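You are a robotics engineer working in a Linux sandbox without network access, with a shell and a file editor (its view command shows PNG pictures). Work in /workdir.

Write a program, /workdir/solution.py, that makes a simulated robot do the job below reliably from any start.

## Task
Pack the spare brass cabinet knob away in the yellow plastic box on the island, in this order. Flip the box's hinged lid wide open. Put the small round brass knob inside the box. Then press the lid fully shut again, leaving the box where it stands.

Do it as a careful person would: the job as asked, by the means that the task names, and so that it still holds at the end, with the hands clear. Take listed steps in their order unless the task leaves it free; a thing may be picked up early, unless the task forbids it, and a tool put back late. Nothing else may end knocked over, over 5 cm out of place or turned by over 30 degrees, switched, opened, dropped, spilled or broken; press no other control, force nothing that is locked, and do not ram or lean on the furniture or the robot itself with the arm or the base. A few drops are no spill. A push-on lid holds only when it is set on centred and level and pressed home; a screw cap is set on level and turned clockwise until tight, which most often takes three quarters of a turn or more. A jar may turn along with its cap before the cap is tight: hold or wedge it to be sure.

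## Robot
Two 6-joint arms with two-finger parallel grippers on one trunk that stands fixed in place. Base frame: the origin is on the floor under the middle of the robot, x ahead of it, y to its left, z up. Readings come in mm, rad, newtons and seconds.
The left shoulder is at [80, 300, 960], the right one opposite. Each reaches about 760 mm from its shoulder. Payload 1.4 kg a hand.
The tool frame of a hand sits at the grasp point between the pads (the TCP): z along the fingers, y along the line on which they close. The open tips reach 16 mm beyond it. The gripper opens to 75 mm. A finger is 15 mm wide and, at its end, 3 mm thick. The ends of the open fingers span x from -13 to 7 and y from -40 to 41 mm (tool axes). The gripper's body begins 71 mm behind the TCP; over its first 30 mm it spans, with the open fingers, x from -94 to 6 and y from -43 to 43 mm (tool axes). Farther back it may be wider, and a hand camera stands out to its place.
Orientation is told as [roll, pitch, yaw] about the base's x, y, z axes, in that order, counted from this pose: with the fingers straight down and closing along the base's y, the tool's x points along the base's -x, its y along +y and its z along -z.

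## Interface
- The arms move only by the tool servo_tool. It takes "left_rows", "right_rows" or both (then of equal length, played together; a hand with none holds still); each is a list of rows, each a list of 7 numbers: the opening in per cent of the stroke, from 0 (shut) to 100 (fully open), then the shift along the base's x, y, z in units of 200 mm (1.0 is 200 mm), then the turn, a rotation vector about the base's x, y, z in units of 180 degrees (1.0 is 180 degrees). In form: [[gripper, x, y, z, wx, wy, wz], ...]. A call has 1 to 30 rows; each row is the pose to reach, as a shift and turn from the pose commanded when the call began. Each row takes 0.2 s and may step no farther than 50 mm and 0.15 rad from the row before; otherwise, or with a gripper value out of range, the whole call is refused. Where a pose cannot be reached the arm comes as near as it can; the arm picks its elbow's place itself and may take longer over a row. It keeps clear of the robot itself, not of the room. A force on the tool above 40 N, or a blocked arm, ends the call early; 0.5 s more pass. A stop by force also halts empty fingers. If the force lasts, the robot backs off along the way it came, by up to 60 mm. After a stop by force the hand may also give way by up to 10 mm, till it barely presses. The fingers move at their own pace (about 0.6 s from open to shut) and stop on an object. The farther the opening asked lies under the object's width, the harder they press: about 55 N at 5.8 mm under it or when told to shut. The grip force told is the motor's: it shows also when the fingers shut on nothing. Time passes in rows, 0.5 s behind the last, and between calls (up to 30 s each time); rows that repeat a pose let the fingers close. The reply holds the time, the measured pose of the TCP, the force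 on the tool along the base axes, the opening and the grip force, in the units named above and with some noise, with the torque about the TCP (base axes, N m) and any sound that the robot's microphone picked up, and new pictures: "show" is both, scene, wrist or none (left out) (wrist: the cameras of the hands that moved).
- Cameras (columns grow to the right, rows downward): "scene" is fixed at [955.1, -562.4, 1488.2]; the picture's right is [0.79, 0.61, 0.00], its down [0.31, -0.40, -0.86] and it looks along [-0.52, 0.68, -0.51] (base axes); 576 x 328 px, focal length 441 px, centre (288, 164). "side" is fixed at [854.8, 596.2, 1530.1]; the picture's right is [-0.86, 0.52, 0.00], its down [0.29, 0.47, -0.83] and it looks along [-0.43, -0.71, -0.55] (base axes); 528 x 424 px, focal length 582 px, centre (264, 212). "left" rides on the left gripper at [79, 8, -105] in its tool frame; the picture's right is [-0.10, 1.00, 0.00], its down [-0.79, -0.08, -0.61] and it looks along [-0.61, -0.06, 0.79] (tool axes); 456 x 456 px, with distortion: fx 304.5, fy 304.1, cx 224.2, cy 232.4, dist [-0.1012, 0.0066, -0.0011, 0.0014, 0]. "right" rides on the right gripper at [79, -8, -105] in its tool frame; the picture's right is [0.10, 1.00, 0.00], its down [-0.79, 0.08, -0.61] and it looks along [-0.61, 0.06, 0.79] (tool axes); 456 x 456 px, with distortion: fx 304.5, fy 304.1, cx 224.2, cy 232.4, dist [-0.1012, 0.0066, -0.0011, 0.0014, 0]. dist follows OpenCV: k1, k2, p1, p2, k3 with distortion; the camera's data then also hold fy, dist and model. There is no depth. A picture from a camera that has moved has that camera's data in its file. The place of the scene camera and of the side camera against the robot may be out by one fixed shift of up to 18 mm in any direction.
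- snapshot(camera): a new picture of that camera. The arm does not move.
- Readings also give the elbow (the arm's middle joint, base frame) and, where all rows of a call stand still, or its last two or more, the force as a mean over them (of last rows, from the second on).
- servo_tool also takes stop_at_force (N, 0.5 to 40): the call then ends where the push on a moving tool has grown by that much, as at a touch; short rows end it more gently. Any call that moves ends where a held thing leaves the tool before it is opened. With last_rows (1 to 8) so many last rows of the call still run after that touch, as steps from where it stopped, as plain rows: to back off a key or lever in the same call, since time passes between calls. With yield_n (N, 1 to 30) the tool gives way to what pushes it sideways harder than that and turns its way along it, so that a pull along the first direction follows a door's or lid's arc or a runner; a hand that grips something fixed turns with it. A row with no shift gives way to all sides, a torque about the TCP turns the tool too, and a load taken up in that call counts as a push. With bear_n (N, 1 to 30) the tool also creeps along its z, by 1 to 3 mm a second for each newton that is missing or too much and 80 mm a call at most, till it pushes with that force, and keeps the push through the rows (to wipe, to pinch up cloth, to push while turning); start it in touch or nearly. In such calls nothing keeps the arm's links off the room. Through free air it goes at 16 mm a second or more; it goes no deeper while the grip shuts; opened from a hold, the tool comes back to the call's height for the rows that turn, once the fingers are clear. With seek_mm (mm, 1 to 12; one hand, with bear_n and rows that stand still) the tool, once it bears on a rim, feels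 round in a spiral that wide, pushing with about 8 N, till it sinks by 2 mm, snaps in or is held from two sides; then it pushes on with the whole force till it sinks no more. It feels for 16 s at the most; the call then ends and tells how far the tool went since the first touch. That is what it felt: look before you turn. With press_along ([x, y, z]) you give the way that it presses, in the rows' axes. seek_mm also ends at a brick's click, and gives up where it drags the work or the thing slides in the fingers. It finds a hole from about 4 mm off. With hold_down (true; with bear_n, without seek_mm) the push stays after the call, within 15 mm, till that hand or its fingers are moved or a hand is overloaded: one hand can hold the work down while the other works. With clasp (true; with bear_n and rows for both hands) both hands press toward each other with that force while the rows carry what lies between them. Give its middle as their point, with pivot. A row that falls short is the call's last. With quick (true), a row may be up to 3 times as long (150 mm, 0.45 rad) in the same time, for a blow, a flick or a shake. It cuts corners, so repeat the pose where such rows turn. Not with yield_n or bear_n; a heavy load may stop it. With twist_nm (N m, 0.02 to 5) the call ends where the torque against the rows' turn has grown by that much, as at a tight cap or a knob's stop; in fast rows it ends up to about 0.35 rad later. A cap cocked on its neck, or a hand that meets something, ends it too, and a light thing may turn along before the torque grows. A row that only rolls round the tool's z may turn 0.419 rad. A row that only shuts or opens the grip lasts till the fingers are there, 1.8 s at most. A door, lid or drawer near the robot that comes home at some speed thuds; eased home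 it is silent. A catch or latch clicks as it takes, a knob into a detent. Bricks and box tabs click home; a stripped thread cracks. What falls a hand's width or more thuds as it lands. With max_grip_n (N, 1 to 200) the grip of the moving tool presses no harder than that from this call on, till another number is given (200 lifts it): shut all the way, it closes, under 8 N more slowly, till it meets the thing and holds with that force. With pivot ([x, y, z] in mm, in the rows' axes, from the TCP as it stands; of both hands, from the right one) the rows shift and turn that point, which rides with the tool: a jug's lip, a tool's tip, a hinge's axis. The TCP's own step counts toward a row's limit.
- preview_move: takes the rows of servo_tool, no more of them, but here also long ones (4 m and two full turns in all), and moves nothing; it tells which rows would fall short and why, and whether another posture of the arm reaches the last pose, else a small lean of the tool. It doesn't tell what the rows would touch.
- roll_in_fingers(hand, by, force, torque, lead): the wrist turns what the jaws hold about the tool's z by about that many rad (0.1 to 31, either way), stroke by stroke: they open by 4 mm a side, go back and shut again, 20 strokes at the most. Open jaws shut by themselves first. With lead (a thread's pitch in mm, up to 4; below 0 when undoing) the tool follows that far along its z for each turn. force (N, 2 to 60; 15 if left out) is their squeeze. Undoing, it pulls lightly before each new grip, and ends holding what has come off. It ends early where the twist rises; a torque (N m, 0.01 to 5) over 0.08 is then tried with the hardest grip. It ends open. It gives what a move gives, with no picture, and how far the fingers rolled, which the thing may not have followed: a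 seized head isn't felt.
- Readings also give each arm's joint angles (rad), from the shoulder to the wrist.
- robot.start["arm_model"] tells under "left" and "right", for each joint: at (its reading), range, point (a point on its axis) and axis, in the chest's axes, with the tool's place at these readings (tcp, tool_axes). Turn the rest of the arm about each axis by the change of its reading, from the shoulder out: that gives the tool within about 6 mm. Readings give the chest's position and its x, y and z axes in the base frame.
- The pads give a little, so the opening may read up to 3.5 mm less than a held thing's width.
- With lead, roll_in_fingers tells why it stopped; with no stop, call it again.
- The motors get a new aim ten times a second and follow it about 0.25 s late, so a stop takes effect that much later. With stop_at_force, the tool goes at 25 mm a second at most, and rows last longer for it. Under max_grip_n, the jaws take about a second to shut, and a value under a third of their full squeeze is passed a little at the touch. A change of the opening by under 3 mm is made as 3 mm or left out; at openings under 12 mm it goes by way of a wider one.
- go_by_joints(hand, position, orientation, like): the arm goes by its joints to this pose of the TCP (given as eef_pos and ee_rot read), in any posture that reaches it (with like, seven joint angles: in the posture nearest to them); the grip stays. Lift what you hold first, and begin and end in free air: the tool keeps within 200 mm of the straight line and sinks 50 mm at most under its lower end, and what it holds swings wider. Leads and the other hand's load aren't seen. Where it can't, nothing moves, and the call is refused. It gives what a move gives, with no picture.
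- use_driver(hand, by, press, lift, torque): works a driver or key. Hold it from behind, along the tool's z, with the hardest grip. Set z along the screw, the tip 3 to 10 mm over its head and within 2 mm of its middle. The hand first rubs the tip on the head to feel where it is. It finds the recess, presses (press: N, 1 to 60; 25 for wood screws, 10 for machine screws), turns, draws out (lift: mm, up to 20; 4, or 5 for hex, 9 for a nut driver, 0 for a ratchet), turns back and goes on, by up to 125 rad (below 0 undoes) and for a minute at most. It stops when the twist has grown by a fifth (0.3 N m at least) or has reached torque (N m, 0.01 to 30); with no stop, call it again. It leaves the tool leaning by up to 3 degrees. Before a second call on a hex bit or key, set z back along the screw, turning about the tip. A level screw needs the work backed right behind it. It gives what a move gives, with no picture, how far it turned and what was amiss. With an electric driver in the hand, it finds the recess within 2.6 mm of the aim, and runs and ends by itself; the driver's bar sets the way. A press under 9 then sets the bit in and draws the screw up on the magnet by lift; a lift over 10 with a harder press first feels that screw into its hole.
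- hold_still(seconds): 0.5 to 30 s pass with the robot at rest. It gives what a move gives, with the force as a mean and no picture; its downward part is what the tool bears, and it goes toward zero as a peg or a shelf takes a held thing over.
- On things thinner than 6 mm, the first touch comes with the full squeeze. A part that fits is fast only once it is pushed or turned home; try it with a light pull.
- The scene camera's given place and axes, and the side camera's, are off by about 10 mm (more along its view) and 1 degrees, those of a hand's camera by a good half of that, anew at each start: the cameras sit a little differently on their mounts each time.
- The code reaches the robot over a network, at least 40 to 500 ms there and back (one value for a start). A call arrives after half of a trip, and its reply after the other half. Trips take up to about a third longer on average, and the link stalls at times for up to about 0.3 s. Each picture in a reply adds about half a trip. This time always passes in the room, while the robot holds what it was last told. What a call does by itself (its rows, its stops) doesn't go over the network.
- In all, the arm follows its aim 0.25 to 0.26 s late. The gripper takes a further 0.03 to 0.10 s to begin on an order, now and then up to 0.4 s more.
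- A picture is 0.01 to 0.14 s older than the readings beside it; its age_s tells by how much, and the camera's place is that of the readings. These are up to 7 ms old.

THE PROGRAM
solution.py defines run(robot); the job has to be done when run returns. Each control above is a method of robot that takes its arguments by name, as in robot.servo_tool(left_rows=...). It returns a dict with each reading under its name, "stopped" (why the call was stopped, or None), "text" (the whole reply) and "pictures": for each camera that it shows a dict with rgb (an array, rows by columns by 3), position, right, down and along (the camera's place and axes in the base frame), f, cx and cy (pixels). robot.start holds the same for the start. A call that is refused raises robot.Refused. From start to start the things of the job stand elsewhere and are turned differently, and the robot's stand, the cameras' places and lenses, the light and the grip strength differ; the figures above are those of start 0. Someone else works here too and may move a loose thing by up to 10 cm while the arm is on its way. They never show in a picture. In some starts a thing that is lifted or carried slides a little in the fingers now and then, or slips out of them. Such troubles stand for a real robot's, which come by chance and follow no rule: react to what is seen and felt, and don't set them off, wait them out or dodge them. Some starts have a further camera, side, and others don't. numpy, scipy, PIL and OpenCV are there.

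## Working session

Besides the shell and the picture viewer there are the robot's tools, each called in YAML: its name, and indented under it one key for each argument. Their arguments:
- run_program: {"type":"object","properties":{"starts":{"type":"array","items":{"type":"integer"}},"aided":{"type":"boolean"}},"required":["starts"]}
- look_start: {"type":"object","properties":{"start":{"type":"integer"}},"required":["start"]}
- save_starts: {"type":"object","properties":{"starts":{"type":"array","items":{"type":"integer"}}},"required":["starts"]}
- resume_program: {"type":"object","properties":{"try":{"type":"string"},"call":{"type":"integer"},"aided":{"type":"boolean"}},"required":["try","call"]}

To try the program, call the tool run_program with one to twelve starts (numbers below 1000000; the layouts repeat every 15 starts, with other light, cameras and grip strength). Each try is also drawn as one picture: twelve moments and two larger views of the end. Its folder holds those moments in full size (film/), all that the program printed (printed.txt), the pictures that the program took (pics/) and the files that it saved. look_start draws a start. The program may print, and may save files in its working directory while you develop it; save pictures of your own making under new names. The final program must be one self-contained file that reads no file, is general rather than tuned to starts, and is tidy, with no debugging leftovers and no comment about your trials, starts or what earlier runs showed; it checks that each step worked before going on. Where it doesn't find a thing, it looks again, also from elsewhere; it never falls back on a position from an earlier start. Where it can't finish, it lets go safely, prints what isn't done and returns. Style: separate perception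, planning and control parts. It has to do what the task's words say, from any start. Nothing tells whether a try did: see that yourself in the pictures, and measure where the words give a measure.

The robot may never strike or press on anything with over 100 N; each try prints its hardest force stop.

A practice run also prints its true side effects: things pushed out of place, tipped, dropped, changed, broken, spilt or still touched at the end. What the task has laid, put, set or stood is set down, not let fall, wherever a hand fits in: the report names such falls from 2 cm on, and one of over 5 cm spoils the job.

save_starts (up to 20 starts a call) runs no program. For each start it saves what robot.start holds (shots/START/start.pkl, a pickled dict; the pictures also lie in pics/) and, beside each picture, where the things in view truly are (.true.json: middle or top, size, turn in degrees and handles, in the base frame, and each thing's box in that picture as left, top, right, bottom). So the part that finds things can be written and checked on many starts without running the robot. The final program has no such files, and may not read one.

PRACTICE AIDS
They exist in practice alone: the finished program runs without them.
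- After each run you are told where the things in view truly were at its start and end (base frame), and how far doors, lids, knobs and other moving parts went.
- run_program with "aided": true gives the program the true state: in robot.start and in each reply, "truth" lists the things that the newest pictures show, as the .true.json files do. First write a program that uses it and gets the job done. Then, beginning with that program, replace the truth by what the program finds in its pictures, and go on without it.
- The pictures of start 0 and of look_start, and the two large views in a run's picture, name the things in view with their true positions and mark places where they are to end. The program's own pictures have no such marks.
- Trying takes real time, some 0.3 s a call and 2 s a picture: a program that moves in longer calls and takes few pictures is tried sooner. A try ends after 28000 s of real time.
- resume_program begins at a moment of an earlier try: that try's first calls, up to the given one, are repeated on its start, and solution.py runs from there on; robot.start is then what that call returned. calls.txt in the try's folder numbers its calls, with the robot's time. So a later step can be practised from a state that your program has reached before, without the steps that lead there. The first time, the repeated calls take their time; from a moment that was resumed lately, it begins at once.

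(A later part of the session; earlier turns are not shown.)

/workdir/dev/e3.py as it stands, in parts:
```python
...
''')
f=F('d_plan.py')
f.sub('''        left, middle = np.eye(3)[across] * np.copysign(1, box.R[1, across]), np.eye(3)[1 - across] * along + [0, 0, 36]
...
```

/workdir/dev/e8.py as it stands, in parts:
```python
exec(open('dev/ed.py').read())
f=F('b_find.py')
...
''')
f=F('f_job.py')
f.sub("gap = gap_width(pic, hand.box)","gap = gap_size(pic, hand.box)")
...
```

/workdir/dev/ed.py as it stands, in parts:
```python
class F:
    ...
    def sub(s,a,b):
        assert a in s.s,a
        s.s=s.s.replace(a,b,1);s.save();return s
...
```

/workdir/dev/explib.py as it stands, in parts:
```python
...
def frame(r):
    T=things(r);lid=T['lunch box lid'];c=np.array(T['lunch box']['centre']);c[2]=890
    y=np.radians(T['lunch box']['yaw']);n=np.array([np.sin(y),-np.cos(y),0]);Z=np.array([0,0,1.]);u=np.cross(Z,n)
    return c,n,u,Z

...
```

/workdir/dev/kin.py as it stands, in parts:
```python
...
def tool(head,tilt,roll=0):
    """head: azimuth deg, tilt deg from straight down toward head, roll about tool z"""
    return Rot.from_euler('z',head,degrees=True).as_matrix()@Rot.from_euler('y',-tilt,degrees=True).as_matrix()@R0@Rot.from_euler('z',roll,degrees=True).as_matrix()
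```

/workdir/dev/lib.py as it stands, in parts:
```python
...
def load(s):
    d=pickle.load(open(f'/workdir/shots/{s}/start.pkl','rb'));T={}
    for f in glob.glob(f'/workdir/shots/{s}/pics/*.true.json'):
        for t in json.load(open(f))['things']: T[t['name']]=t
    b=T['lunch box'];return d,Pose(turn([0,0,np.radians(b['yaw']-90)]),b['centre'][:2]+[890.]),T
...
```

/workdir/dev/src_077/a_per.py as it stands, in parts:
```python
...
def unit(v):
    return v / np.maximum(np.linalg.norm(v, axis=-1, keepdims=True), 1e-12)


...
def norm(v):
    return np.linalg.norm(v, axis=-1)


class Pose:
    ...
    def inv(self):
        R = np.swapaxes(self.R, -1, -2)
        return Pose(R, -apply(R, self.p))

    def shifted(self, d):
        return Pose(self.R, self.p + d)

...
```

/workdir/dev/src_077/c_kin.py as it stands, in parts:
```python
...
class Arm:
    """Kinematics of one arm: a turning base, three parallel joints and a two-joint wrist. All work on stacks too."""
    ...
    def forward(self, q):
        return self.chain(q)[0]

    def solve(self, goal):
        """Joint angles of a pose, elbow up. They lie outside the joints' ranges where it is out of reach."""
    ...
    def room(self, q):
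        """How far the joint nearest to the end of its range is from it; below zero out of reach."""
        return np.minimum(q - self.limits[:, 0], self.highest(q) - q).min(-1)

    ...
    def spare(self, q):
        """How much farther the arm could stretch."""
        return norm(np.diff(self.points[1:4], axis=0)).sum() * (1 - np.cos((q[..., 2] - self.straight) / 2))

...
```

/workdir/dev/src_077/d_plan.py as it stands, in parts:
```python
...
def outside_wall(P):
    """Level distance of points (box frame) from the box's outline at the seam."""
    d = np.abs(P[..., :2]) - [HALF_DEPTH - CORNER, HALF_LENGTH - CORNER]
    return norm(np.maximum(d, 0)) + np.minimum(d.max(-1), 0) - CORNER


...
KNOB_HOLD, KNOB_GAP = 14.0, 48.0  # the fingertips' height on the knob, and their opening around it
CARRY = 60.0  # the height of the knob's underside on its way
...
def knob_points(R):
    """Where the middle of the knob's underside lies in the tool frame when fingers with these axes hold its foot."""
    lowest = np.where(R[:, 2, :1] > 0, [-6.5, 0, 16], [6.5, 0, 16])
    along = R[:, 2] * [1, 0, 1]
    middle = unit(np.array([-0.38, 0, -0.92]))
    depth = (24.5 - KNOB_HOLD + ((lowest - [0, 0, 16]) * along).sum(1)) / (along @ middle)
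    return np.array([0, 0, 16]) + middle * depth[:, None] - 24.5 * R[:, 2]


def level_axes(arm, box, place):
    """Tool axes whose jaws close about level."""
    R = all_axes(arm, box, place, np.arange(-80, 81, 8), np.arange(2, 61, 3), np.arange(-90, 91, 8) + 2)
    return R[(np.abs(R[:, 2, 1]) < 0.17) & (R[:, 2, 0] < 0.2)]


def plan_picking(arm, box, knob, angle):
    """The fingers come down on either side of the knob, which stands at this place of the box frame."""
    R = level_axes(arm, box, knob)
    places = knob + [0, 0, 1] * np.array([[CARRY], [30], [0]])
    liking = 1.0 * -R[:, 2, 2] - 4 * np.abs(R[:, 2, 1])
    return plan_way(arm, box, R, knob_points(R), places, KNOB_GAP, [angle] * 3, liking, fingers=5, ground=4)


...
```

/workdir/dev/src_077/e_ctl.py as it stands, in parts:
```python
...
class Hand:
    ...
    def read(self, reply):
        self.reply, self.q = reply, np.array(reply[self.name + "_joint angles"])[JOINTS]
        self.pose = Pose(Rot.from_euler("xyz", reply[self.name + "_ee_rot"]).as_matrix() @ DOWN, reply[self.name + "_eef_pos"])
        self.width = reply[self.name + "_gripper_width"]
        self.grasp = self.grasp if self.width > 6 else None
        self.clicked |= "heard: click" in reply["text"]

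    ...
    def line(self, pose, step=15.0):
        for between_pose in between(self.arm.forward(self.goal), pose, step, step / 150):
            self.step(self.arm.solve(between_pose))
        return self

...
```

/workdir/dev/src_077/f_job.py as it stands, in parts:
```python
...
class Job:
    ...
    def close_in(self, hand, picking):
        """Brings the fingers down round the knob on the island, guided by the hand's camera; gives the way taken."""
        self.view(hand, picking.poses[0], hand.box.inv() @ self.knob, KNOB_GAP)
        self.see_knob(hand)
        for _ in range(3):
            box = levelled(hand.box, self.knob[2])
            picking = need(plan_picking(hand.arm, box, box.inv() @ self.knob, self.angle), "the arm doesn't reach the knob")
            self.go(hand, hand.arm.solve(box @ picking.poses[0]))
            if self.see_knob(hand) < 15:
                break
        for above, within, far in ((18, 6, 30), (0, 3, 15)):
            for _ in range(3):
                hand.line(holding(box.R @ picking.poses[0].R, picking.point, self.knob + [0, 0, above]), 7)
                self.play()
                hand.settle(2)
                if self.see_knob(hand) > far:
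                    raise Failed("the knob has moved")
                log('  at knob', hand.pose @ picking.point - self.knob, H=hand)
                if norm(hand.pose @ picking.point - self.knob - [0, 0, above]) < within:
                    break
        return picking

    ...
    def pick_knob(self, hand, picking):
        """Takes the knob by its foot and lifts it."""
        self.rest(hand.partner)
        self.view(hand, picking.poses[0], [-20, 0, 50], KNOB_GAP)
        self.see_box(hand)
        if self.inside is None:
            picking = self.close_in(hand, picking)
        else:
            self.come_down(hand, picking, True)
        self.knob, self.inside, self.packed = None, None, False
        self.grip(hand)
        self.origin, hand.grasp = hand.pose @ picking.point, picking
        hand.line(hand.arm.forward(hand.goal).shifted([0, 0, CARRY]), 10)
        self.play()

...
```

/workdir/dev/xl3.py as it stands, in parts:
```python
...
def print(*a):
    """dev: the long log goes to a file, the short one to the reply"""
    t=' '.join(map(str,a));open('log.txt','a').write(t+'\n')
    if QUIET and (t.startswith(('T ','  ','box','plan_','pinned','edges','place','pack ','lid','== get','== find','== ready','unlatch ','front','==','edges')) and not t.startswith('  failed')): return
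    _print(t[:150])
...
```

View /workdir/dev/m.png

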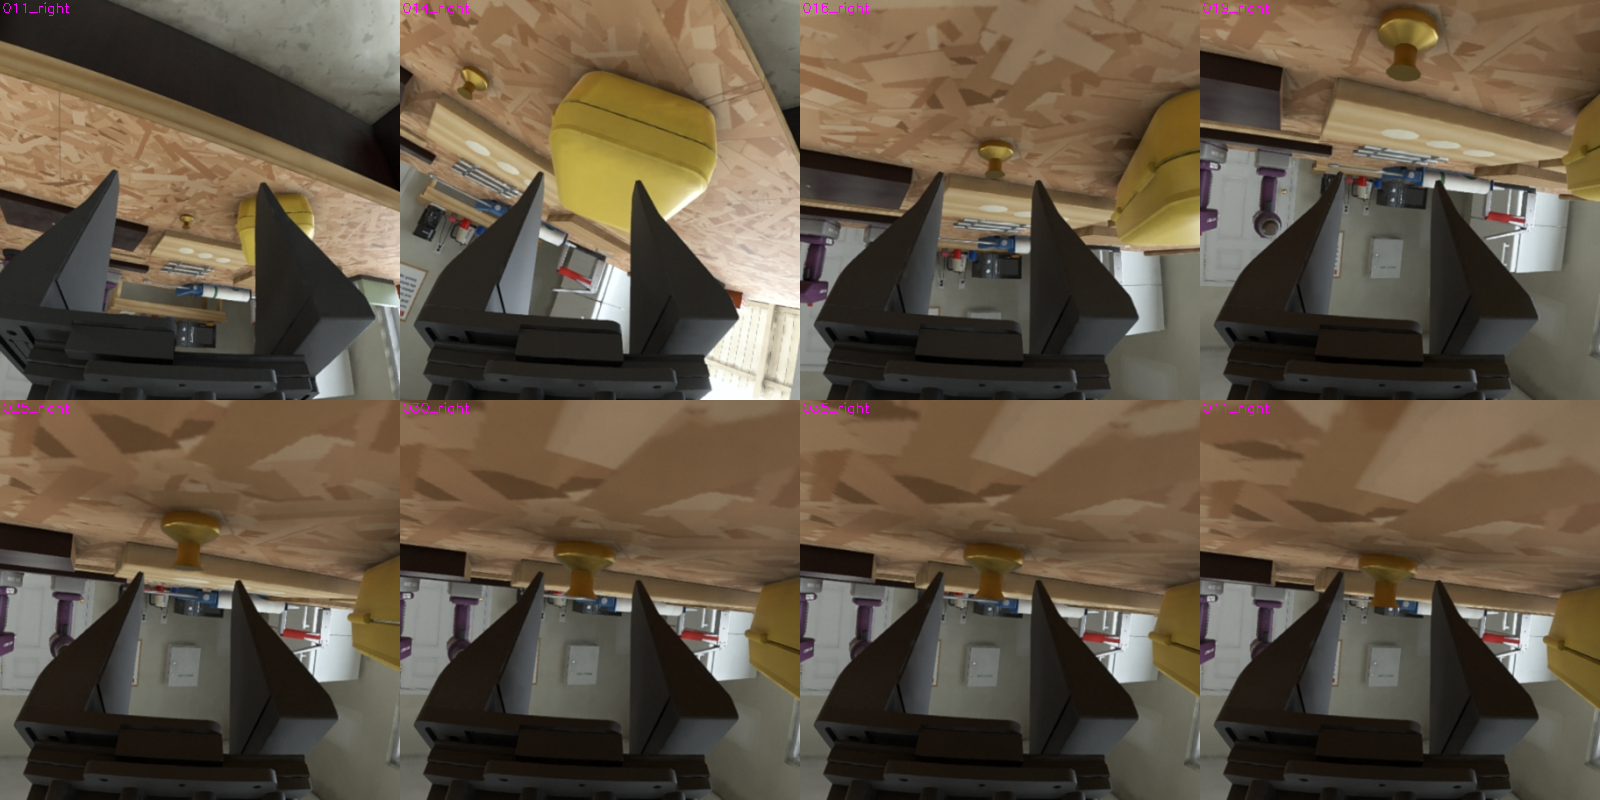

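```bash
cd /workdir; cat src/b_find.py | sed -n 130,260p; for d in runs/07[4-7]_start*; do echo $d $(grep -h "at knob\|  grip\|regrip" $d/log.txt | sed 's/|box.*//' | tr -s ' ' | tr '\n' ';'); done | cut -c1-330 | tail -42
```

```text
    blur = 3 * pic.f[0] / norm(pic.place.p - box.p)
    smooth = gaussian_filter(light * opening, blur) / np.maximum(gaussian_filter(1.0 * opening, blur), 1e-3)
    brass = 2.5 * np.maximum(red, 0) + np.clip(0.6 * blue - 0.15, 0, 0.4)
    return np.where(opening, brass, np.nan), np.minimum(2 * np.abs(light - smooth), 0.3)


def search_knob(pic, brass, surface, area):
    """The likeliest places of the knob in an area of a surface's own frame, with their strength, best first."""
    xs, ys = (np.arange(low - 44, high + 44, 2.0) for low, high in area)
    places = surface @ np.stack(np.meshgrid(xs, ys, [9], indexing="ij"), -1)[:, :, 0]
    X = pic.place.inv() @ places
    plan = pic.sample(brass, pic.pixels(X))
    seen = (np.isfinite(plan) & (X[..., 2] > 50)).astype(np.float32)
    plan = (np.nan_to_num(plan) * seen).astype(np.float32)

    def mean(kernel, least):
        share = cv2.filter2D(seen, -1, kernel / kernel.sum())
        return np.where(share > least, cv2.filter2D(plan, -1, kernel / kernel.sum()) / np.maximum(share, 0.01), np.nan)

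    u, v = np.meshgrid(*[np.arange(-44, 45, 2.0)] * 2)
    r, sector = np.hypot(u, v), np.round(np.arctan2(v, u) / (np.pi / 4)) % 8
    around = np.sort(np.nan_to_num([mean(1.0 * ((r > 28) & (r < 44) & (sector == k)), 0.4) for k in range(8)], nan=-9), 0)
    strength = np.nan_to_num(mean(1.0 * (r < 13), 0.6) - around[-2]) * (around[-3] > -9)
    strength, places = strength[22:-22, 22:-22], places[22:-22, 22:-22]
    peaks = np.argwhere((strength == cv2.dilate(strength, np.ones((31, 31)))) & (strength > 0.05))
    return sorted(((strength[i, j], places[i, j] - [0, 0, 9]) for i, j in peaks), key=lambda peak: -peak[0])


def knob_patch(pic, brass, place):
    """Pixels about a place whose colour tells something, how surely each is brass, and the knob's radius and area there."""
    X = pic.place.inv() @ (place + [0, 0, 10])
    centre, radius = pic.pixels(X), 16 * pic.f[0] / max(X[2], 60)
    v, u = np.indices(brass.shape)
    off, known = np.hypot(u - centre[0], v - centre[1]) / radius, np.isfinite(brass) & (pic.hidden == 0)
    near, around = known & (off < 0.8), known & (off > 1.8) & (off < 3)
    if near.sum() < 30 or around.sum() < 30:
        return None
    ground, metal = np.median(brass[around]), np.percentile(brass[near], 70)
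    if metal < ground + 0.15:
        return None
    half, stride = min(0.45 * (metal - ground), 0.2), int(radius / 14) + 1
    share, glare = np.clip((brass - ground) / half - 0.5, 0, 1), grow(pic.colour[..., 1] > 225, 2)
    used = known & (off < 2.1) & (u % stride == 0) & (v % stride == 0) & ((share > 0.5) | ~glare)
    return np.c_[u[used], v[used]], share[used], radius, np.pi * (radius / stride) ** 2


def fit_knob(pic, brass, place, tolerance=0.3):
    """The knob's place from its silhouette in a close picture; None if it isn't there. A lying knob counts as a lower one."""
    patch = knob_patch(pic, brass, place)
    if patch is None:
        return None
    pixels, share, radius, area = patch
    extents, weight = pixels @ COMPASS.T, (0.85 + 0.15 * share) / np.sqrt(area)

    def beyond(pose):
        return np.min([(extents - (pic.pixels(pic.place.inv() @ pose @ part) @ COMPASS.T).max(0)).max(1) for part in KNOB], 0)

    def fit(pose, penalty):
        def moved(x):
            return Pose(turn(x[3:]) @ pose.R, pose.p + x[:3])

        def misses(x, blur):
            return np.r_[(0.5 - 0.5 * np.tanh(beyond(moved(x)) / blur) - share) * weight, x / [600, 600, 100, 0.7, 0.7, 5]]

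        x = np.zeros(6)
        for blur in (0.3 * radius, 0.12 * radius, 0.04 * radius + 0.3):
            x = least_squares(misses, x, args=(blur,), x_scale=[1, 1, 1, 0.03, 0.03, 0.03], max_nfev=12, xtol=1e-3, ftol=1e-3).x
        out = beyond(moved(x))
        wrong = ((out < 0) != (share > 0.5))[out < 0.4 * radius].sum() / max((out < 0).sum(), 1)
        return norm(misses(x, blur)) ** 2 + penalty, wrong if (out < 0).sum() > 0.25 * area else np.inf, moved(x)

    fits = [fit(Pose(p=place), 0)]
    if fits[0][1] > 0.12:
        upside_down = Pose(turn([np.pi, 0, 0]), place + [0, 0, 26])
        lying = [holding(turn([0, 0, a]) @ turn([0, 1.95, 0]), [0, 0, 9], place + [0, 0, 13]) for a in np.arange(6) * np.pi / 3]
        fits += [fit(pose, 0.03) for pose in [upside_down] + lying]
    _, wrong, pose = min(fits, key=lambda result: result[0])
    VERBOSE and log('  knob fit', fits[0][1], wrong, pose.p, pose.R[2, 2], len(extents))
    if wrong < tolerance:
        return np.r_[(pose @ [0, 0, 7])[:2], (pose @ np.vstack(KNOB))[:, 2].min() - 5 * (abs(pose.R[2, 2]) < 0.8)]


def knob_on_island(pic, box, angle, near=None, ruled_out=()):
    """The knob's place beside the box, or None. It is sought first near a given place."""
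    brass = brass_on_island(pic, box, angle)
    peaks = search_knob(pic, brass, Pose(p=(0, 0, TABLE_Z if near is None else near[2])), AREA)
    log('  peaks', [(round(float(a), 2), p) for a, p in peaks[:2]]) if near is None else None
    far = norm(pic.place.p - box.p) > FAR
    peaks = [peak for peak in peaks if all(norm(peak[1] - wrong) > (5 if far else 20) for wrong in ruled_out)]
    if far:
        return next((place for strength, place in peaks if strength > 0.25), None)
    peaks = [peak for peak in peaks[:4] if peak[0] > 0.2]
    for strength, place in peaks if near is None else sorted(peaks, key=lambda peak: norm(peak[1] - near)) + [(0.3, near)]:
        found = fit_knob(pic, brass, place, 0.85 * min(strength, 0.4))
        if found is not None:
            return found


def knob_in_box(pic, box):
    """The knob's place on the open box's floor, in the box frame, or None."""
    brass, shading = brass_in_box(pic, box)
    for strength, place in search_knob(pic, brass + shading, box.shifted([0, 0, FLOOR]), ((-58, 58), (-96, 96)))[:1]:
        log('  inside', strength, box.inv() @ place)
        if strength > 0.21:
            found = fit_knob(pic, brass, place)
            place = box.inv() @ (place if found is None or norm(found - place) > 30 else found)
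            return np.clip(place, [-46, -82, FLOOR - 5], [46, 82, FLOOR])


def find_edge(pics):
    """The x of the island's edge, where its top begins behind the yellower front face; infinite if it isn't seen."""
    xs, found = np.arange(280.0, 540, 2), [(0.03, np.inf)]
    for pic in pics:
        X = pic.place.inv() @ np.stack(np.meshgrid(xs, np.arange(-500, 500, 5), [TABLE_Z], indexing="ij"), -1)[:, :, 0]
        blue = np.where(X[..., 2] > 50, pic.sample(pic.chroma[..., 1], pic.pixels(X)), np.nan)
        steps = np.stack([blue[k:k + 6].mean(0) - blue[k - 6:k].mean(0) for k in range(6, len(xs) - 6)])
        found += zip(np.nansum(steps, 1) / (np.isfinite(steps).sum(1) + 10), xs[6:])
    return max(found)[1]


def fit_lid(pic, box):
    """Fits the box where it was, with its lid down or wide open, whichever the picture shows."""
    return best_fit([fit_box(pic, box), fit_box(pic, box, WIDE, swing=0.1)])


def locate_box(pic, last):
    """Finds the box, with its lid down or wide open: about where it was last seen, or else anywhere."""
    if last is None:
        return search_box(pic)
    fit = fit_lid(pic, last)
    return fit if fit and fit.support > 0.78 else best_fit([fit, search_box(pic), search_box(pic, WIDE)])
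runs/074_start76 at knob [-1.2 -1.4 20. ] ; at knob [-0.8 -2.9 1.8] ; at knob [ 0.3 2.2 -0.7] ; grip 16.6 ; at knob [ 0.7 2.3 17.6] ; at knob [-1.8 1.4 2.1] ; at knob [-2.4 -3.6 -5.2] ; at knob [-1.2 2.1 -0.2] ; grip 29.9 ;
runs/074_start77 at knob [-0.4 0.9 20.4] ; at knob [ 0.1 -1.5 -0. ] ; grip 16.1 ; at knob [-0.2 -0.5 17.3] ; at knob [-1.2 -1.8 0. ] ; grip 26.6 ; regrip 0.0 ; at knob [ 1.2 -1.7 17.3] ; at knob [-1.1 -0.7 1.4] ; grip 7.8 ; at knob [ 0.3 -1.8 16.9] ; at knob [-2.9 -1. 1.2] ; at knob [ 1. 0.3 -0.6] ; grip 25.1 ; regrip 25.1 ;
runs/074_start78 at knob [-8.5 8.2 21.8] ; at knob [ 1.1 -1.5 17.9] ; at knob [ 0.2 0.2 -4.4] ; at knob [0.4 2.5 0.5] ; grip 16.1 ;
runs/074_start80 at knob [-4.8 -0.8 19.6] ; at knob [-6. -1.6 1.5] ; at knob [-0. 0. 0.3] ; grip 16.2 ; at knob [-6. 0.3 19.5] ; at knob [-2.2 -0.8 17.5] ; at knob [-0.6 0.3 -0.5] ; grip 8.9 ;
runs/074_start81 at knob [ 1. 0.5 18.2] ; at knob [ 0.6 1.9 -0.7] ; grip 16.1 ; at knob [-5.7 -0.8 18.2] ; at knob [4.2 2.4 7.2] ; at knob [2.8 2.6 6.7] ; at knob [4.7 0.1 6.5] ; grip 15.8 ;
runs/074_start82 at knob [ 0.7 -2.2 20.2] ; at knob [ 0.3 -0.8 0.8] ; grip 16.2 ; at knob [-0.4 -2.2 19. ] ; at knob [-0.1 -2.9 1. ] ; at knob [-0.7 -0.2 -1.8] ; grip 15.8 ; at knob [-8.4 6.5 23.4] ; at knob [ 0.5 -0.1 19.6] ; at knob [ 1.6 0.5 -1.6] ; grip 15.8 ;
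runs/074_start83 at knob [-2.1 -1.8 18.7] ; at knob [-2.2 -4.2 0.7] ; at knob [ 0.8 0.8 -1. ] ; grip 16.2 ; at knob [-3.7 -7.1 23.9] ; at knob [ 2. -2.9 20.5] ; at knob [-1.8 -2.9 22. ] ; at knob [-2.6 -3.8 20.2] ; at knob [-3.1 -1. 18.9] ; at knob [-2.3 -3.2 -0.8] ; at knob [ 1.3 -2.1 1.3] ; grip 16.2 ;
runs/074_start84 at knob [-2.3 -1. 19. ] ; at knob [-2.2 -0.8 1.2] ; grip 16.1 ; grip 30.0 ;
runs/075_start105
runs/075_start106
runs/075_start107
runs/075_start108
runs/075_start109
runs/075_start110
runs/075_start111
runs/075_start112
runs/076_start100
runs/076_start101 at knob [-0.7 -1.9 21.8] ; at knob [-0.8 -4.8 0.3] ; at knob [-0.7 -2.6 -2.3] ; at knob [3.8 1.2 3.6] ; grip 16.2 ;
runs/076_start102 at knob [ 4.5 -0.9 19.1] ; at knob [ 1.4 -0.6 -0. ] ; grip 16.3 ;
runs/076_start103 at knob [ 0.6 -0.4 23.1] ; at knob [ 1.3 0.7 -0.9] ; grip 16.2 ;
runs/076_start104 at knob [-0.2 2.1 16.1] ; at knob [4.5 0.6 2.9] ; at knob [ 2.8 -2.7 3.7] ; at knob [0.3 1.9 2.4] ; grip 16.0 ;
runs/076_start109 at knob [-3. 1.7 17.8] ; at knob [-6.7 -3.5 -0.4] ; at knob [-0.3 0.2 1. ] ; grip 16.1 ;
runs/076_start66 at knob [-4.4 6.9 13.4] ; at knob [-1. 0.9 18.4] ; at knob [-1.1 -3.9 2.8] ; at knob [ 0.6 -3.8 0.3] ; at knob [-0.4 -0.7 -1.6] ; grip 16.6 ;
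runs/076_start83 at knob [-0.9 0.6 20.5] ; at knob [-2.1 -0. -0.1] ; grip 16.0 ;
runs/077_start100 at knob [-0.9 2.6 19. ] ; at knob [-0.6 2.8 0.6] ; grip 16.3 ; at knob [ 2.4 2.1 18.6] ; at knob [-1.7 4.9 -0.8] ; at knob [-0.3 -2.8 -0.6] ; grip 16.2 ;
runs/077_start113 at knob [-2. -0.9 18.9] ; at knob [-0.6 -1.8 -0.8] ; grip 16.3 ;
runs/077_start114 at knob [-2.2 -2. 18.7] ; at knob [ 0.3 0.8 -1. ] ; grip 16.3 ;
runs/077_start115 at knob [-4. 1.3 21.6] ; at knob [ 0.2 -1. -2.1] ; grip 16.4 ;
runs/077_start116 at knob [-2.6 -2.1 20.1] ; at knob [ 0.3 -0.9 -1.6] ; grip 16.0 ;
runs/077_start117 at knob [ 4. -0.5 18.6] ; at knob [1.5 0.1 0.1] ; grip 16.2 ;
runs/077_start118 at knob [-3. -4.4 20. ] ; at knob [ 4.8 2.2 -1.5] ; at knob [-3.4 -1.9 -3.7] ; at knob [-0.9 -0.4 -3.2] ; grip 16.0 ;
runs/077_start119 at knob [ 4.6 2. 19.4] ; at knob [1.6 3.5 2.7] ; at knob [ 0.2 3.4 -0.9] ; at knob [ 0.8 2.3 -0.6] ; grip 16.0 ; at knob [ 4.6 1.7 20.8] ; at knob [2.1 7.1 0.5] ; at knob [0.6 0.3 0.3] ; grip 16.0 ;
runs/077_start120 at knob [-1.5 0.9 17.1] ; at knob [1.1 4.2 1.5] ; at knob [3.9 0.2 0.7] ; at knob [-4.2 0. -3.7] ; grip 0.0 ;
runs/077_start121 at knob [-2.7 1. 15.7] ; at knob [-1.8 1.1 2. ] ; grip 16.2 ; at knob [-1.6 2.9 19. ] ; at knob [-2.6 1.1 0.2] ; grip 16.0 ;
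runs/077_start122 at knob [-0.7 -2.4 16.8] ; at knob [-1.2 -2.3 -1.1] ; grip 16.3 ;
runs/077_start123 at knob [-4.4 3.3 19. ] ; at knob [ 0.4 -0.7 -2.3] ; grip 16.5 ; at knob [-2.4 -0.1 16.4] ; at knob [-2.5 -0.3 2.3] ; at knob [ 0.9 -0.9 0.9] ; grip 16.0 ;grep: runs/075_start105/log.txt: No such file or directory
grep: runs/075_start106/log.txt: No such file or directory
grep: runs/075_start107/log.txt: No such file or directory
grep: runs/075_start108/log.txt: No such file or directory
grep: runs/075_start109/log.txt: No such file or directory
grep: runs/075_start110/log.txt: No such file or directory
grep: runs/075_start111/log.txt: No such file or directory
grep: runs/075_start112/log.txt: No such file or directory
```

```bash
cd /workdir; cat dev/s43.py; cat dev/lib.py; grep -n "KNOB" src/a_per.py src/b_find.py | head; cat dev/mk.sh
```

```text
exec(open('/workdir/dev/lib.py').read())
d,b0,T=load(4)
arms={n:Arm(d,n) for n in ('left','right')}
b=standing(438,-38,np.radians(164-90))
for y in range(-180,-281,-12):
    row=[]
    for x in range(470,591,12):
        k=b.inv()@np.array([x,y,890.])
        w=plan_picking(arms['right'],b,k,WIDE)
        row.append('  -- ' if w is None else '%5.2f'%w.rating)
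    print(y,*row)
print('    ',*['%5d'%x for x in range(470,591,12)])
k=b.inv()@np.array([522,-224,890.]);print(k)
w=plan_picking(arms['right'],b,k,WIDE);print(w and (b.R@w.poses[0].R,w.rating))
print(plan_packing(arms,b,k)[:2],plan_relay(arms,b,k,WIDE,350)[:2],plan_relay(arms,b,k,AJAR,350)[:2])
import pickle,json,glob,time,sys
for f in sorted(glob.glob('/workdir/src/[a-d]_*.py')): exec(open(f).read())
np.set_printoptions(suppress=True,precision=2,linewidth=200)
def load(s):
    d=pickle.load(open(f'/workdir/shots/{s}/start.pkl','rb'));T={}
    for f in glob.glob(f'/workdir/shots/{s}/pics/*.true.json'):
        for t in json.load(open(f))['things']: T[t['name']]=t
    b=T['lunch box'];return d,Pose(turn([0,0,np.radians(b['yaw']-90)]),b['centre'][:2]+[890.]),T
def rpic(f):
    d=json.load(open(f[:-4]+'.json'));d['rgb']=cv2.imread(f)[...,::-1];return Picture(d)
def rmount(run,name):
    f=sorted(glob.glob(f'{run}/pics/*_{name}.png'))[1];return find_mount(rpic(f),1 if name=="left" else -1,75)
def log(*a,**k): print(*[round(float(x),2) if isinstance(x,(float,np.floating)) else x for x in a])
def hpic(run,name,width):
    n=name.split('_')[1];M=rmount(run,n);pic=rpic(f'{run}/pics/{name}.png')
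    pic.place=pic.place@mount(1 if n=='left' else -1).inv()@M;pic.hidden=gripper_mask(pic,M,width);return pic
VERBOSE=1
src/a_per.py:111:KNOB_PROFILES = [[(0, 10.6), (2, 15.3), (6, 15.7), (12.5, 5.6)], [(12.5, 5.6), (22, 5.6)], [(22, 5.6), (25.7, 8.5)]]
src/a_per.py:113:KNOB = [np.array([(*r * way, z) for z, r in profile for way in COMPASS]) for profile in KNOB_PROFILES]
src/b_find.py:185:        return np.min([(extents - (pic.pixels(pic.place.inv() @ pose @ part) @ COMPASS.T).max(0)).max(1) for part in KNOB], 0)
src/b_find.py:209:        return np.r_[(pose @ [0, 0, 7])[:2], (pose @ np.vstack(KNOB))[:, 2].min() - 5 * (abs(pose.R[2, 2]) < 0.8)]
cat src/[a-z]_*.py dev/xl3.py dev/$1.py > solution.py
```

```bash
cd /workdir; cat > dev/s60.py <<'E'
exec(open('/workdir/dev/lib.py').read())
d,b,T=load(0)
print(b.p,T.keys())
arms={n:Arm(d,n) for n in ('left','right')}
arm=arms['right'];print(arm.points,arm.tool.p,arm.straight,arm.limits)
for y in (-89,):
    for x in range(620,741,10):
        k=b.inv()@np.array([x,y,890.])
        w=plan_picking(arm,b,k,0)
        if w is None: print(x,'--');continue
        R=b.R@w.poses[0].R;qs=np.array([arm.solve(b@p) for p in w.poses])
        print(x,'%.2f'%w.rating,'tilt %.0f'%np.degrees(np.arccos(-R[2,2])),'head %.0f'%np.degrees(np.arctan2(R[1,2],R[0,2])),qs[0],qs[-1],arm.room(qs),arm.spare(qs))
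E
python3 dev/s60.py; cat runs/077_start120/printed.txt | head; python3 - <<'E'
import json,glob
for r in ('077_start120','075_start105'):
    print(open(f'/workdir/runs/{r}/calls.txt').read()[:600])
E
```

```text
[601.  80. 890.] dict_keys(['lunch box lid', 'brass cabinet knob', 'lunch box', 'shelf edge with loose banding', 'undrilled drawer front'])
[[  60.   -300.    919.1 ]
 [  80.   -300.    960.  ]
 [ 198.9  -300.5  1195.7 ]
 [ 441.1  -301.4  1125.1 ]
 [ 441.43 -301.45 1051.11]
 [ 441.6  -301.7  1015.8 ]] [ 398.2 -302.7  884.6] 0.2401185841592215 [[-2.58  3.02]
 [-1.54  2.06]
 [ 0.49  3.05]
 [-1.54  1.51]
 [ 0.03  3.11]
 [-2.06  2.06]]
620 2.88 tilt 47 head 21 [0.36 0.71 1.04 0.57 1.57 0.  ] [0.36 0.72 1.25 0.34 1.57 0.  ] [0.55 0.67 0.76] [40.87 53.71 64.93]
630 2.84 tilt 50 head 28 [ 0.32  0.71  1.07  0.5   1.44 -0.11] [ 0.32  0.73  1.27  0.27  1.44 -0.11] [0.58 0.69 0.78] [43.83 56.24 67.  ]
640 2.84 tilt 50 head 28 [ 0.32  0.76  0.98  0.53  1.44 -0.11] [ 0.32  0.78  1.2   0.3   1.44 -0.11] [0.49 0.62 0.71] [35.38 47.57 58.12]
650 2.71 tilt 50 head 20 [0.34 0.81 0.91 0.56 1.57 0.  ] [0.34 0.81 1.14 0.32 1.57 0.  ] [0.42 0.55 0.65] [28.52 40.51 50.87]
660 2.63 tilt 53 head 19 [0.34 0.8  0.96 0.46 1.57 0.  ] [0.34 0.82 1.16 0.24 1.57 0.  ] [0.47 0.58 0.67] [32.66 44.19 54.06]
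670 2.48 tilt 56 head 19 [0.33 0.8  1.   0.37 1.57 0.  ] [0.33 0.82 1.19 0.15 1.57 0.  ] [0.51 0.61 0.7 ] [36.41 47.43 56.76]
680 2.33 tilt 56 head 19 [0.33 0.85 0.9  0.41 1.57 0.  ] [0.33 0.87 1.11 0.19 1.57 0.  ] [0.41 0.53 0.62] [27.7  38.52 47.67]
690 2.15 tilt 56 head 19 [0.32 0.92 0.78 0.47 1.57 0.  ] [0.32 0.92 1.02 0.23 1.57 0.  ] [0.29 0.43 0.53] [18.95 29.57 38.55]
700 1.71 tilt 56 head 18 [0.32 0.99 0.64 0.53 1.57 0.  ] [0.32 0.97 0.92 0.27 1.57 0.  ] [0.15 0.32 0.43] [10.15 20.59 29.4 ]
710 --
720 --
730 --
740 --
relay -inf 1.58 right
ready_knob: the fingers missed the knob
  failed  |box 0,0,0 0d lid -0.0
relay -inf -inf None
pried 19 0.05 -0.91  |box 1,1,1 0d lid 2.5
relay -inf -inf None
pack_knob: the knob can't be taken while the lid is open
  failed  |box 3,-2,1 1d lid 2.6
relay -inf 1.58 right
pack_knob: the arm doesn't reach the knob
1 2.0 s servo_tool
2 2.0 s snapshot
3 2.1 s snapshot
4 4.2 s snapshot
5 7.0 s servo_tool
6 7.0 s snapshot
7 11.7 s servo_tool
8 11.7 s snapshot
9 14.6 s servo_tool
10 14.6 s snapshot
11 20.6 s servo_tool
12 20.7 s snapshot
13 24.5 s servo_tool
14 24.5 s snapshot
15 26.6 s servo_tool
16 26.7 s snapshot
17 28.9 s servo_tool
18 30.1 s servo_tool
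19 31.2 s servo_tool
20 32.4 s servo_tool
21 32.4 s snapshot
22 33.9 s servo_tool
23 35.0 s servo_tool
24 36.2 s servo_tool
25 37.3 s servo_tool
26 37.4 s snapshot
27 38.4 s servo_tool
28 39.6 s servo_tool
29 40.7 s servo_tool
30 40.8 s snapshot
31 41.9 s
1 2.1 s servo_tool
2 2.4 s snapshot
3 2.9 s snapshot
4 5.2 s snapshot
5 8.1 s servo_tool
6 8.4 s snapshot
7 13.2 s servo_tool
8 13.5 s snapshot
9 16.3 s servo_tool
10 16.6 s snapshot
11 23.1 s servo_tool
12 23.4 s snapshot
13 26.8 s servo_tool
14 27.1 s snapshot
15 29.5 s servo_tool
16 29.7 s snapshot
17 32.0 s servo_tool
18 33.4 s servo_tool
19 34.8 s servo_tool
20 36.2 s servo_tool
21 36.5 s snapshot
22 38.0 s servo_tool
23 39.5 s servo_tool
24 40.9 s servo_tool
25 42.2 s servo_tool
26 42.5 s snapshot
27 44.6 s servo_tool
28 46.0 s servo_tool
29 47.4 s servo_tool
30 48.8 s servo_tool
31 49.0
```

```bash
cd /workdir; cat > /tmp/e1.py <<'E'
exec(open('dev/ed.py').read())
f=F('d_plan.py')
f.sub('''    middle = unit(np.array([-0.38, 0, -0.92]))
    depth = (24.5 - KNOB_HOLD + ((lowest - [0, 0, 16]) * along).sum(1)) / (along @ middle)
''','''    middle = [-0.42, 0, -0.92] - R[:, 2, :1] * [0.5, 0, 0]  # from the fingertip to the middle of the pad's level section
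    depth = (24.5 - KNOB_HOLD + ((lowest - [0, 0, 16]) * along).sum(1)) / (along * middle).sum(1)
''')
f.sub('''    """The fingers come down on either side of the knob, which stands at this place of the box frame."""
    R = level_axes(arm, box, knob)
    places = knob + [0, 0, 1] * np.array([[CARRY], [30], [0]])
''','''    """The fingers come down on either side of the knob at this place of the box frame; aslant, if it is far off."""
    R, inward = level_axes(arm, box, knob), (box.inv() @ arm.points[1] - knob) * [1, 1, 0]
    far = norm(inward) > 620 and outside_wall(knob + 25 * unit(inward)) > 30
    places = knob + ([0, 0, 1] + 0.5 * far * unit(inward)) * np.array([[CARRY], [30], [0]])
''')
f=F('f_job.py')
f.sub('''        for above, within, far in ((18, 6, 30), (0, 3, 15)):
            for _ in range(3):
''','''        for above, within, far in ((18, 6, 30), (0, 3, 15)):
            for slack in np.linspace(0, 3, 6):
''')
f.sub("self.knob - [0, 0, above]) < within:","self.knob - [0, 0, above]) < within + slack:")
f.sub("hand.line(hand.arm.forward(hand.goal).shifted([0, 0, CARRY]), 10)","hand.line(hand.arm.forward(hand.goal).shifted(hand.box.R @ (picking.places[0] - picking.places[-1])), 10)")
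E
python3 /tmp/e1.py; python3 dev/s60.py; cat dev/ed.py
```

```text
[601.  80. 890.] dict_keys(['lunch box lid', 'brass cabinet knob', 'lunch box', 'shelf edge with loose banding', 'undrilled drawer front'])
[[  60.   -300.    919.1 ]
 [  80.   -300.    960.  ]
 [ 198.9  -300.5  1195.7 ]
 [ 441.1  -301.4  1125.1 ]
 [ 441.43 -301.45 1051.11]
 [ 441.6  -301.7  1015.8 ]] [ 398.2 -302.7  884.6] 0.2401185841592215 [[-2.58  3.02]
 [-1.54  2.06]
 [ 0.49  3.05]
 [-1.54  1.51]
 [ 0.03  3.11]
 [-2.06  2.06]]
620 2.88 tilt 47 head 21 [0.36 0.72 1.02 0.58 1.57 0.  ] [0.36 0.74 1.23 0.35 1.57 0.  ] [0.53 0.65 0.74] [38.32 51.1  62.25]
630 2.84 tilt 50 head 4 [0.41 0.75 0.99 0.55 1.83 0.22] [0.41 0.77 1.21 0.32 1.83 0.22] [0.5  0.62 0.72] [36.25 48.54 59.19]
640 2.83 tilt 50 head 20 [0.35 0.77 0.97 0.53 1.57 0.  ] [0.35 0.78 1.19 0.3  1.57 0.  ] [0.48 0.6  0.7 ] [34.14 46.28 56.77]
650 2.67 tilt 53 head 28 [ 0.31  0.78  0.99  0.45  1.44 -0.1 ] [ 0.31  0.8   1.2   0.23  1.44 -0.1 ] [0.5  0.62 0.71] [36.3  47.95 57.93]
660 2.56 tilt 53 head 19 [0.34 0.82 0.92 0.48 1.57 0.  ] [0.34 0.83 1.13 0.25 1.57 0.  ] [0.43 0.55 0.64] [29.38 40.83 50.63]
670 2.74 tilt 50 head 19 [ 0.33  0.76  0.99  0.52  1.57 -0.  ] [0.33 0.93 0.92 0.42 1.57 0.  ] [0.5  0.48 0.43] [35.7  33.95 29.89]
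680 2.62 tilt 53 head 19 [ 0.33  0.76  1.03  0.43  1.57 -0.  ] [0.33 0.93 0.95 0.33 1.57 0.  ] [0.54 0.51 0.46] [39.49 37.18 32.54]
690 2.47 tilt 56 head 19 [ 0.32  0.76  1.06  0.34  1.57 -0.  ] [0.32 0.94 0.98 0.25 1.57 0.  ] [0.57 0.54 0.49] [42.81 39.87 34.61]
700 2.28 tilt 56 head 18 [ 0.32  0.81  0.97  0.38  1.57 -0.  ] [0.32 1.   0.87 0.3  1.57 0.  ] [0.48 0.45 0.38] [34.1  30.91 25.46]
710 2.10 tilt 56 head 18 [ 0.31  0.87  0.87  0.43  1.57 -0.  ] [0.31 1.06 0.74 0.36 1.57 0.  ] [0.38 0.33 0.25] [25.34 21.92 16.28]
720 1.32 tilt 56 head 18 [ 0.31  0.93  0.75  0.48  1.57 -0.  ] [0.31 1.15 0.57 0.44 1.57 0.  ] [0.26 0.2  0.08] [16.53 12.9   7.07]
730 --
740 --
class F:
    def __init__(s,f): s.f='/workdir/src/'+f;s.s=open(s.f).read()
    def sub(s,a,b):
        assert a in s.s,a
        s.s=s.s.replace(a,b,1);s.save();return s
    def cut(s,a,b,new):
        i=s.s.index(a);j=s.s.index(b,i+1) if b else len(s.s)
        s.s=s.s[:i]+new+s.s[j:];s.save();return s
    def save(s): open(s.f,'w').write(s.s)
```

```bash
cd /workdir; sh dev/mk.sh full; python3 -c "import ast;ast.parse(open('solution.py').read())"
```

```text
(no output)
```

run_program:
  starts: [120,124,125,126,127,128,129,90]
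  aided: true

```text
start 120: the program ran to its end; ended at 278 s after 137 calls; force stops 0; side effects: none; picture: runs/078_start120/film.png
truly, at the start (base frame, mm): lunch box lid middle [599.0, 82.0, 957.0], turned to -0.0 degrees (shut 0.0, open 105.0); brass cabinet knob middle [683.0, -89.0, 903.0], turned 7.0 degrees; lunch box middle [601.0, 80.0, 911.0], turned -143.0 degrees; shelf edge with loose banding middle [810.0, 350.0, 899.0], turned 90.0 degrees; undrilled drawer front middle [840.0, -320.0, 899.0], turned 88.0 degrees
truly, at the end (base frame, mm): lunch box lid middle [601.0, 79.0, 957.0], turned to -0.0 degrees (shut 0.0, open 105.0); brass cabinet knob middle [581.0, 66.0, 907.0], turned 74.0 degrees; lunch box middle [603.0, 77.0, 912.0], turned -142.0 degrees
truly, parts that move: lunch box lid turns from 0 (shut) to 105 (open) degrees: -0 at the start, -0 to 105 on the way, -0 at the end
relay -inf 1.58 right
pried 19 0.05 -0.57  |box 0,2,1 0d lid 2.5
Done: the knob is in the box and the lid is latched.

start 124: the program ran to its end; ended at 246 s after 113 calls; force stops 0; side effects: none; picture: runs/078_start124/film.png
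truly, at the start (base frame, mm): lunch box lid middle [440.0, -27.0, 957.0], turned to -0.0 degrees (shut 0.0, open 105.0); brass cabinet knob middle [570.0, -206.0, 903.0], turned 2.0 degrees; lunch box middle [440.0, -30.0, 911.0], turned 170.0 degrees; shelf edge with loose banding middle [710.0, 350.0, 899.0], turned 90.0 degrees; undrilled drawer front middle [740.0, -320.0, 899.0], turned 88.0 degrees
truly, at the end (base frame, mm): lunch box lid middle [439.0, -29.0, 957.0], turned to -0.0 degrees (shut 0.0, open 105.0); brass cabinet knob middle [427.0, -32.0, 907.0], turned -90.0 degrees; lunch box middle [438.0, -32.0, 912.0], turned 170.0 degrees; shelf edge with loose banding middle [710.0, 350.0, 899.0], turned 90.0 degrees; undrilled drawer front middle [740.0, -320.0, 899.0], turned 88.0 degrees
truly, parts that move: lunch box lid turns from 0 (shut) to 105 (open) degrees: -0 at the start, -0 to 105 on the way, -0 at the end
pried 19 0.05 0.65  |box -2,2,1 0d lid 2.5
Done: the knob is in the box and the lid is latched.

start 125: the program ran to its end; ended at 273 s after 104 calls; force stops 0; side effects: none; picture: runs/078_start125/film.png
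truly, at the start (base frame, mm): lunch box lid middle [535.0, 6.0, 957.0], turned to -0.0 degrees (shut 0.0, open 105.0); brass cabinet knob middle [534.0, -195.0, 903.0], turned -131.0 degrees; lunch box middle [536.0, 8.0, 911.0], turned -32.0 degrees
truly, at the end (base frame, mm): lunch box lid middle [527.0, 2.0, 957.0], turned to -0.0 degrees (shut 0.0, open 105.0); brass cabinet knob middle [531.0, 6.0, 907.0], turned -102.0 degrees; lunch box middle [528.0, 4.0, 912.0], turned -34.0 degrees; shelf edge with loose banding middle [760.0, 350.0, 899.0], turned 90.0 degrees
truly, parts that move: lunch box lid turns from 0 (shut) to 105 (open) degrees: -0 at the start, -0 to 105 on the way, -0 at the end
pried 19 0.05 -1.39  |box -12,-9,1 -1d lid 2.5
Done: the knob is in the box and the lid is latched.

start 126: the program ran to its end; ended at 821 s after 374 calls; force stops 0; side effects: none; picture: runs/078_start126/film.png
truly, at the start (base frame, mm): lunch box lid middle [514.0, 68.0, 957.0], turned to -0.0 degrees (shut 0.0, open 105.0); brass cabinet knob middle [486.0, -128.0, 903.0], turned 54.0 degrees; lunch box middle [515.0, 65.0, 911.0], turned -163.0 degrees; shelf edge with loose banding middle [710.0, 300.0, 899.0], turned 90.0 degrees; undrilled drawer front middle [740.0, -370.0, 899.0], turned 88.0 degrees
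truly, at the end (base frame, mm): lunch box lid middle [511.0, 68.0, 957.0], turned to -0.0 degrees (shut 0.0, open 105.0); brass cabinet knob middle [462.0, 47.0, 907.0], turned 60.0 degrees; lunch box middle [512.0, 65.0, 912.0], turned -158.0 degrees; shelf edge with loose banding middle [710.0, 300.0, 899.0], turned 90.0 degrees; undrilled drawer front middle [740.0, -370.0, 899.0], turned 88.0 degrees
truly, parts that move: lunch box lid turns from 0 (shut) to 105 (open) degrees: -0 at the start, -0 to 105 on the way, -0 at the end
pried 19 0.0 8.44  |box -11,7,1 9d lid -0.0
open_lid: the catch holds
  failed  |box -11,7,1 9d lid -0.0
pried 19 0.0 8.59  |box -25,14,1 17d lid -0.0
open_lid: the catch holds
  failed  |box -25,14,1 17d lid -0.0
pried 19 0.0 6.83  |box -40,22,1 23d lid -0.0
open_lid: the catch holds
  failed  |box -40,22,1 23d lid -0.0
pried 19 0.0 8.46  |box -55,27,1 31d lid -0.0
open_lid: the catch holds
  failed  |box -55,27,1 31d lid -0.0
pried 19 0.0 5.09  |box -67,30,1 36d lid -0.0
open_lid: the catch holds
  failed  |box -67,30,1 36d lid -0.0
pried 19 0.0 3.31  |box -77,32,1 40d lid -0.0
pried 22 0.05 -1.02  |box -87,36,1 39d lid 2.6
pack_knob: stopped in row 5 (right hand): the held thing left the tool; the commanded pose is now the measured one
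  failed  |box -84,34,1 39d lid 105.0
REALIGN right True [-3.  -0.1 -1.6]
REALIGN left True [-0.3 -0.6 -0.7]
slid [-45.3  -9.5   0. ] -19.65 [(2.7, array([68., 52., 36.])), (2.3, array([-68.,  52.,  36.]))]  |box -49,16,1 26d lid -0.0
restore_box: the box is not back in its place
  failed  |box -49,16,1 26d lid -0.0
slid [-47.9 -26.7   0. ] -26.6 [(2.7, array([68., 52., 36.])), (2.5, array([-68.,  52.,  36.]))]  |box -3,0,1 5d lid -0.0
Done: the knob is in the box and the lid is latched.

start 127: the program ran to its end; ended at 280 s after 132 calls; force stops 0; side effects: none; picture: runs/078_start127/film.png
truly, at the start (base frame, mm): lunch box lid middle [620.0, 90.0, 957.0], turned to -0.0 degrees (shut 0.0, open 105.0); brass cabinet knob middle [512.0, -326.0, 903.0], turned -98.0 degrees; lunch box middle [622.0, 88.0, 911.0], turned -129.0 degrees; shelf edge with loose banding middle [810.0, 250.0, 899.0], turned 90.0 degrees
truly, at the end (base frame, mm): lunch box lid middle [623.0, 87.0, 957.0], turned to -0.0 degrees (shut 0.0, open 105.0); brass cabinet knob middle [622.0, 90.0, 907.0], turned -37.0 degrees; lunch box middle [625.0, 85.0, 912.0], turned -128.0 degrees
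truly, parts that move: lunch box lid turns from 0 (shut) to 105 (open) degrees: -0 at the start, -0 to 105 on the way, -0 at the end
relay 0.92 1.61 right
pried 19 0.05 -0.27  |box 0,0,1 0d lid 2.4
Done: the knob is in the box and the lid is latched.

start 128: the program ran to its end; ended at 293 s after 125 calls; force stops 0; side effects: none; picture: runs/078_start128/film.png
truly, at the start (base frame, mm): lunch box lid middle [455.0, -11.0, 957.0], turned to -0.0 degrees (shut 0.0, open 105.0); brass cabinet knob middle [513.0, -233.0, 903.0], turned 25.0 degrees; lunch box middle [454.0, -8.0, 911.0], turned 21.0 degrees; shelf edge with loose banding middle [710.0, 350.0, 899.0], turned 90.0 degrees; undrilled drawer front middle [740.0, -320.0, 899.0], turned 88.0 degrees
truly, at the end (base frame, mm): lunch box lid middle [451.0, -11.0, 957.0], turned to -0.0 degrees (shut 0.0, open 105.0); brass cabinet knob middle [420.0, -16.0, 907.0], turned 43.0 degrees; lunch box middle [450.0, -9.0, 912.0], turned 16.0 degrees; shelf edge with loose banding middle [710.0, 350.0, 899.0], turned 90.0 degrees; undrilled drawer front middle [740.0, -320.0, 899.0], turned 88.0 degrees
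truly, parts that move: lunch box lid turns from 0 (shut) to 105 (open) degrees: -0 at the start, -0 to 105 on the way, -0 at the end
pried 19 0.0 -4.03  |box 0,-6,1 -4d lid -0.0
open_lid: the catch holds
  failed  |box -1,-6,0 -4d lid -0.0
pried 19 0.05 -0.74  |box -1,-9,1 -5d lid 2.5
Done: the knob is in the box and the lid is latched.

start 129: the program ran to its end; ended at 379 s after 138 calls; force stops 0; side effects: none; picture: runs/078_start129/film.png
truly, at the start (base frame, mm): lunch box lid middle [529.0, 27.0, 957.0], turned to -0.0 degrees (shut 0.0, open 105.0); brass cabinet knob middle [437.0, -201.0, 903.0], turned 1.0 degrees; lunch box middle [531.0, 29.0, 911.0], turned -53.0 degrees
truly, at the end (base frame, mm): lunch box lid middle [535.0, 33.0, 957.0], turned to -0.0 degrees (shut 0.0, open 105.0); brass cabinet knob middle [545.0, 26.0, 907.0], turned 1.0 degrees; lunch box middle [537.0, 35.0, 912.0], turned -53.0 degrees; shelf edge with loose banding middle [760.0, 350.0, 899.0], turned 90.0 degrees
truly, parts that move: lunch box lid turns from 0 (shut) to 105 (open) degrees: -0 at the start, -0 to 105 on the way, -0 at the end
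pried 19 0.05 -0.44  |box 0,1,1 0d lid 2.4
open_lid: the lid is still latched
  failed  |box -1,1,1 0d lid 2.6
pried 19 0.05 0.06  |box -1,1,1 0d lid 2.4
Done: the knob is in the box and the lid is latched.

start 90: the program ran to its end; ended at 307 s after 146 calls; force stops 0; side effects: none; picture: runs/078_start90/film.png
truly, at the start (base frame, mm): lunch box lid middle [599.0, 82.0, 957.0], turned to -0.0 degrees (shut 0.0, open 105.0); brass cabinet knob middle [683.0, -89.0, 903.0], turned 7.0 degrees; lunch box middle [601.0, 80.0, 911.0], turned -143.0 degrees; shelf edge with loose banding middle [810.0, 350.0, 899.0], turned 90.0 degrees; undrilled drawer front middle [840.0, -320.0, 899.0], turned 88.0 degrees
truly, at the end (base frame, mm): lunch box lid middle [602.0, 79.0, 957.0], turned to -0.0 degrees (shut 0.0, open 105.0); brass cabinet knob middle [652.0, 112.0, 907.0], turned 57.0 degrees; lunch box middle [603.0, 77.0, 912.0], turned -142.0 degrees
truly, parts that move: lunch box lid turns from 0 (shut) to 105 (open) degrees: -0 at the start, -0 to 105 on the way, -0 at the end
relay -inf 1.63 right
pried 19 0.05 0.0  |box 0,1,1 0d lid 2.5
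Done: the knob is in the box and the lid is latched.
```

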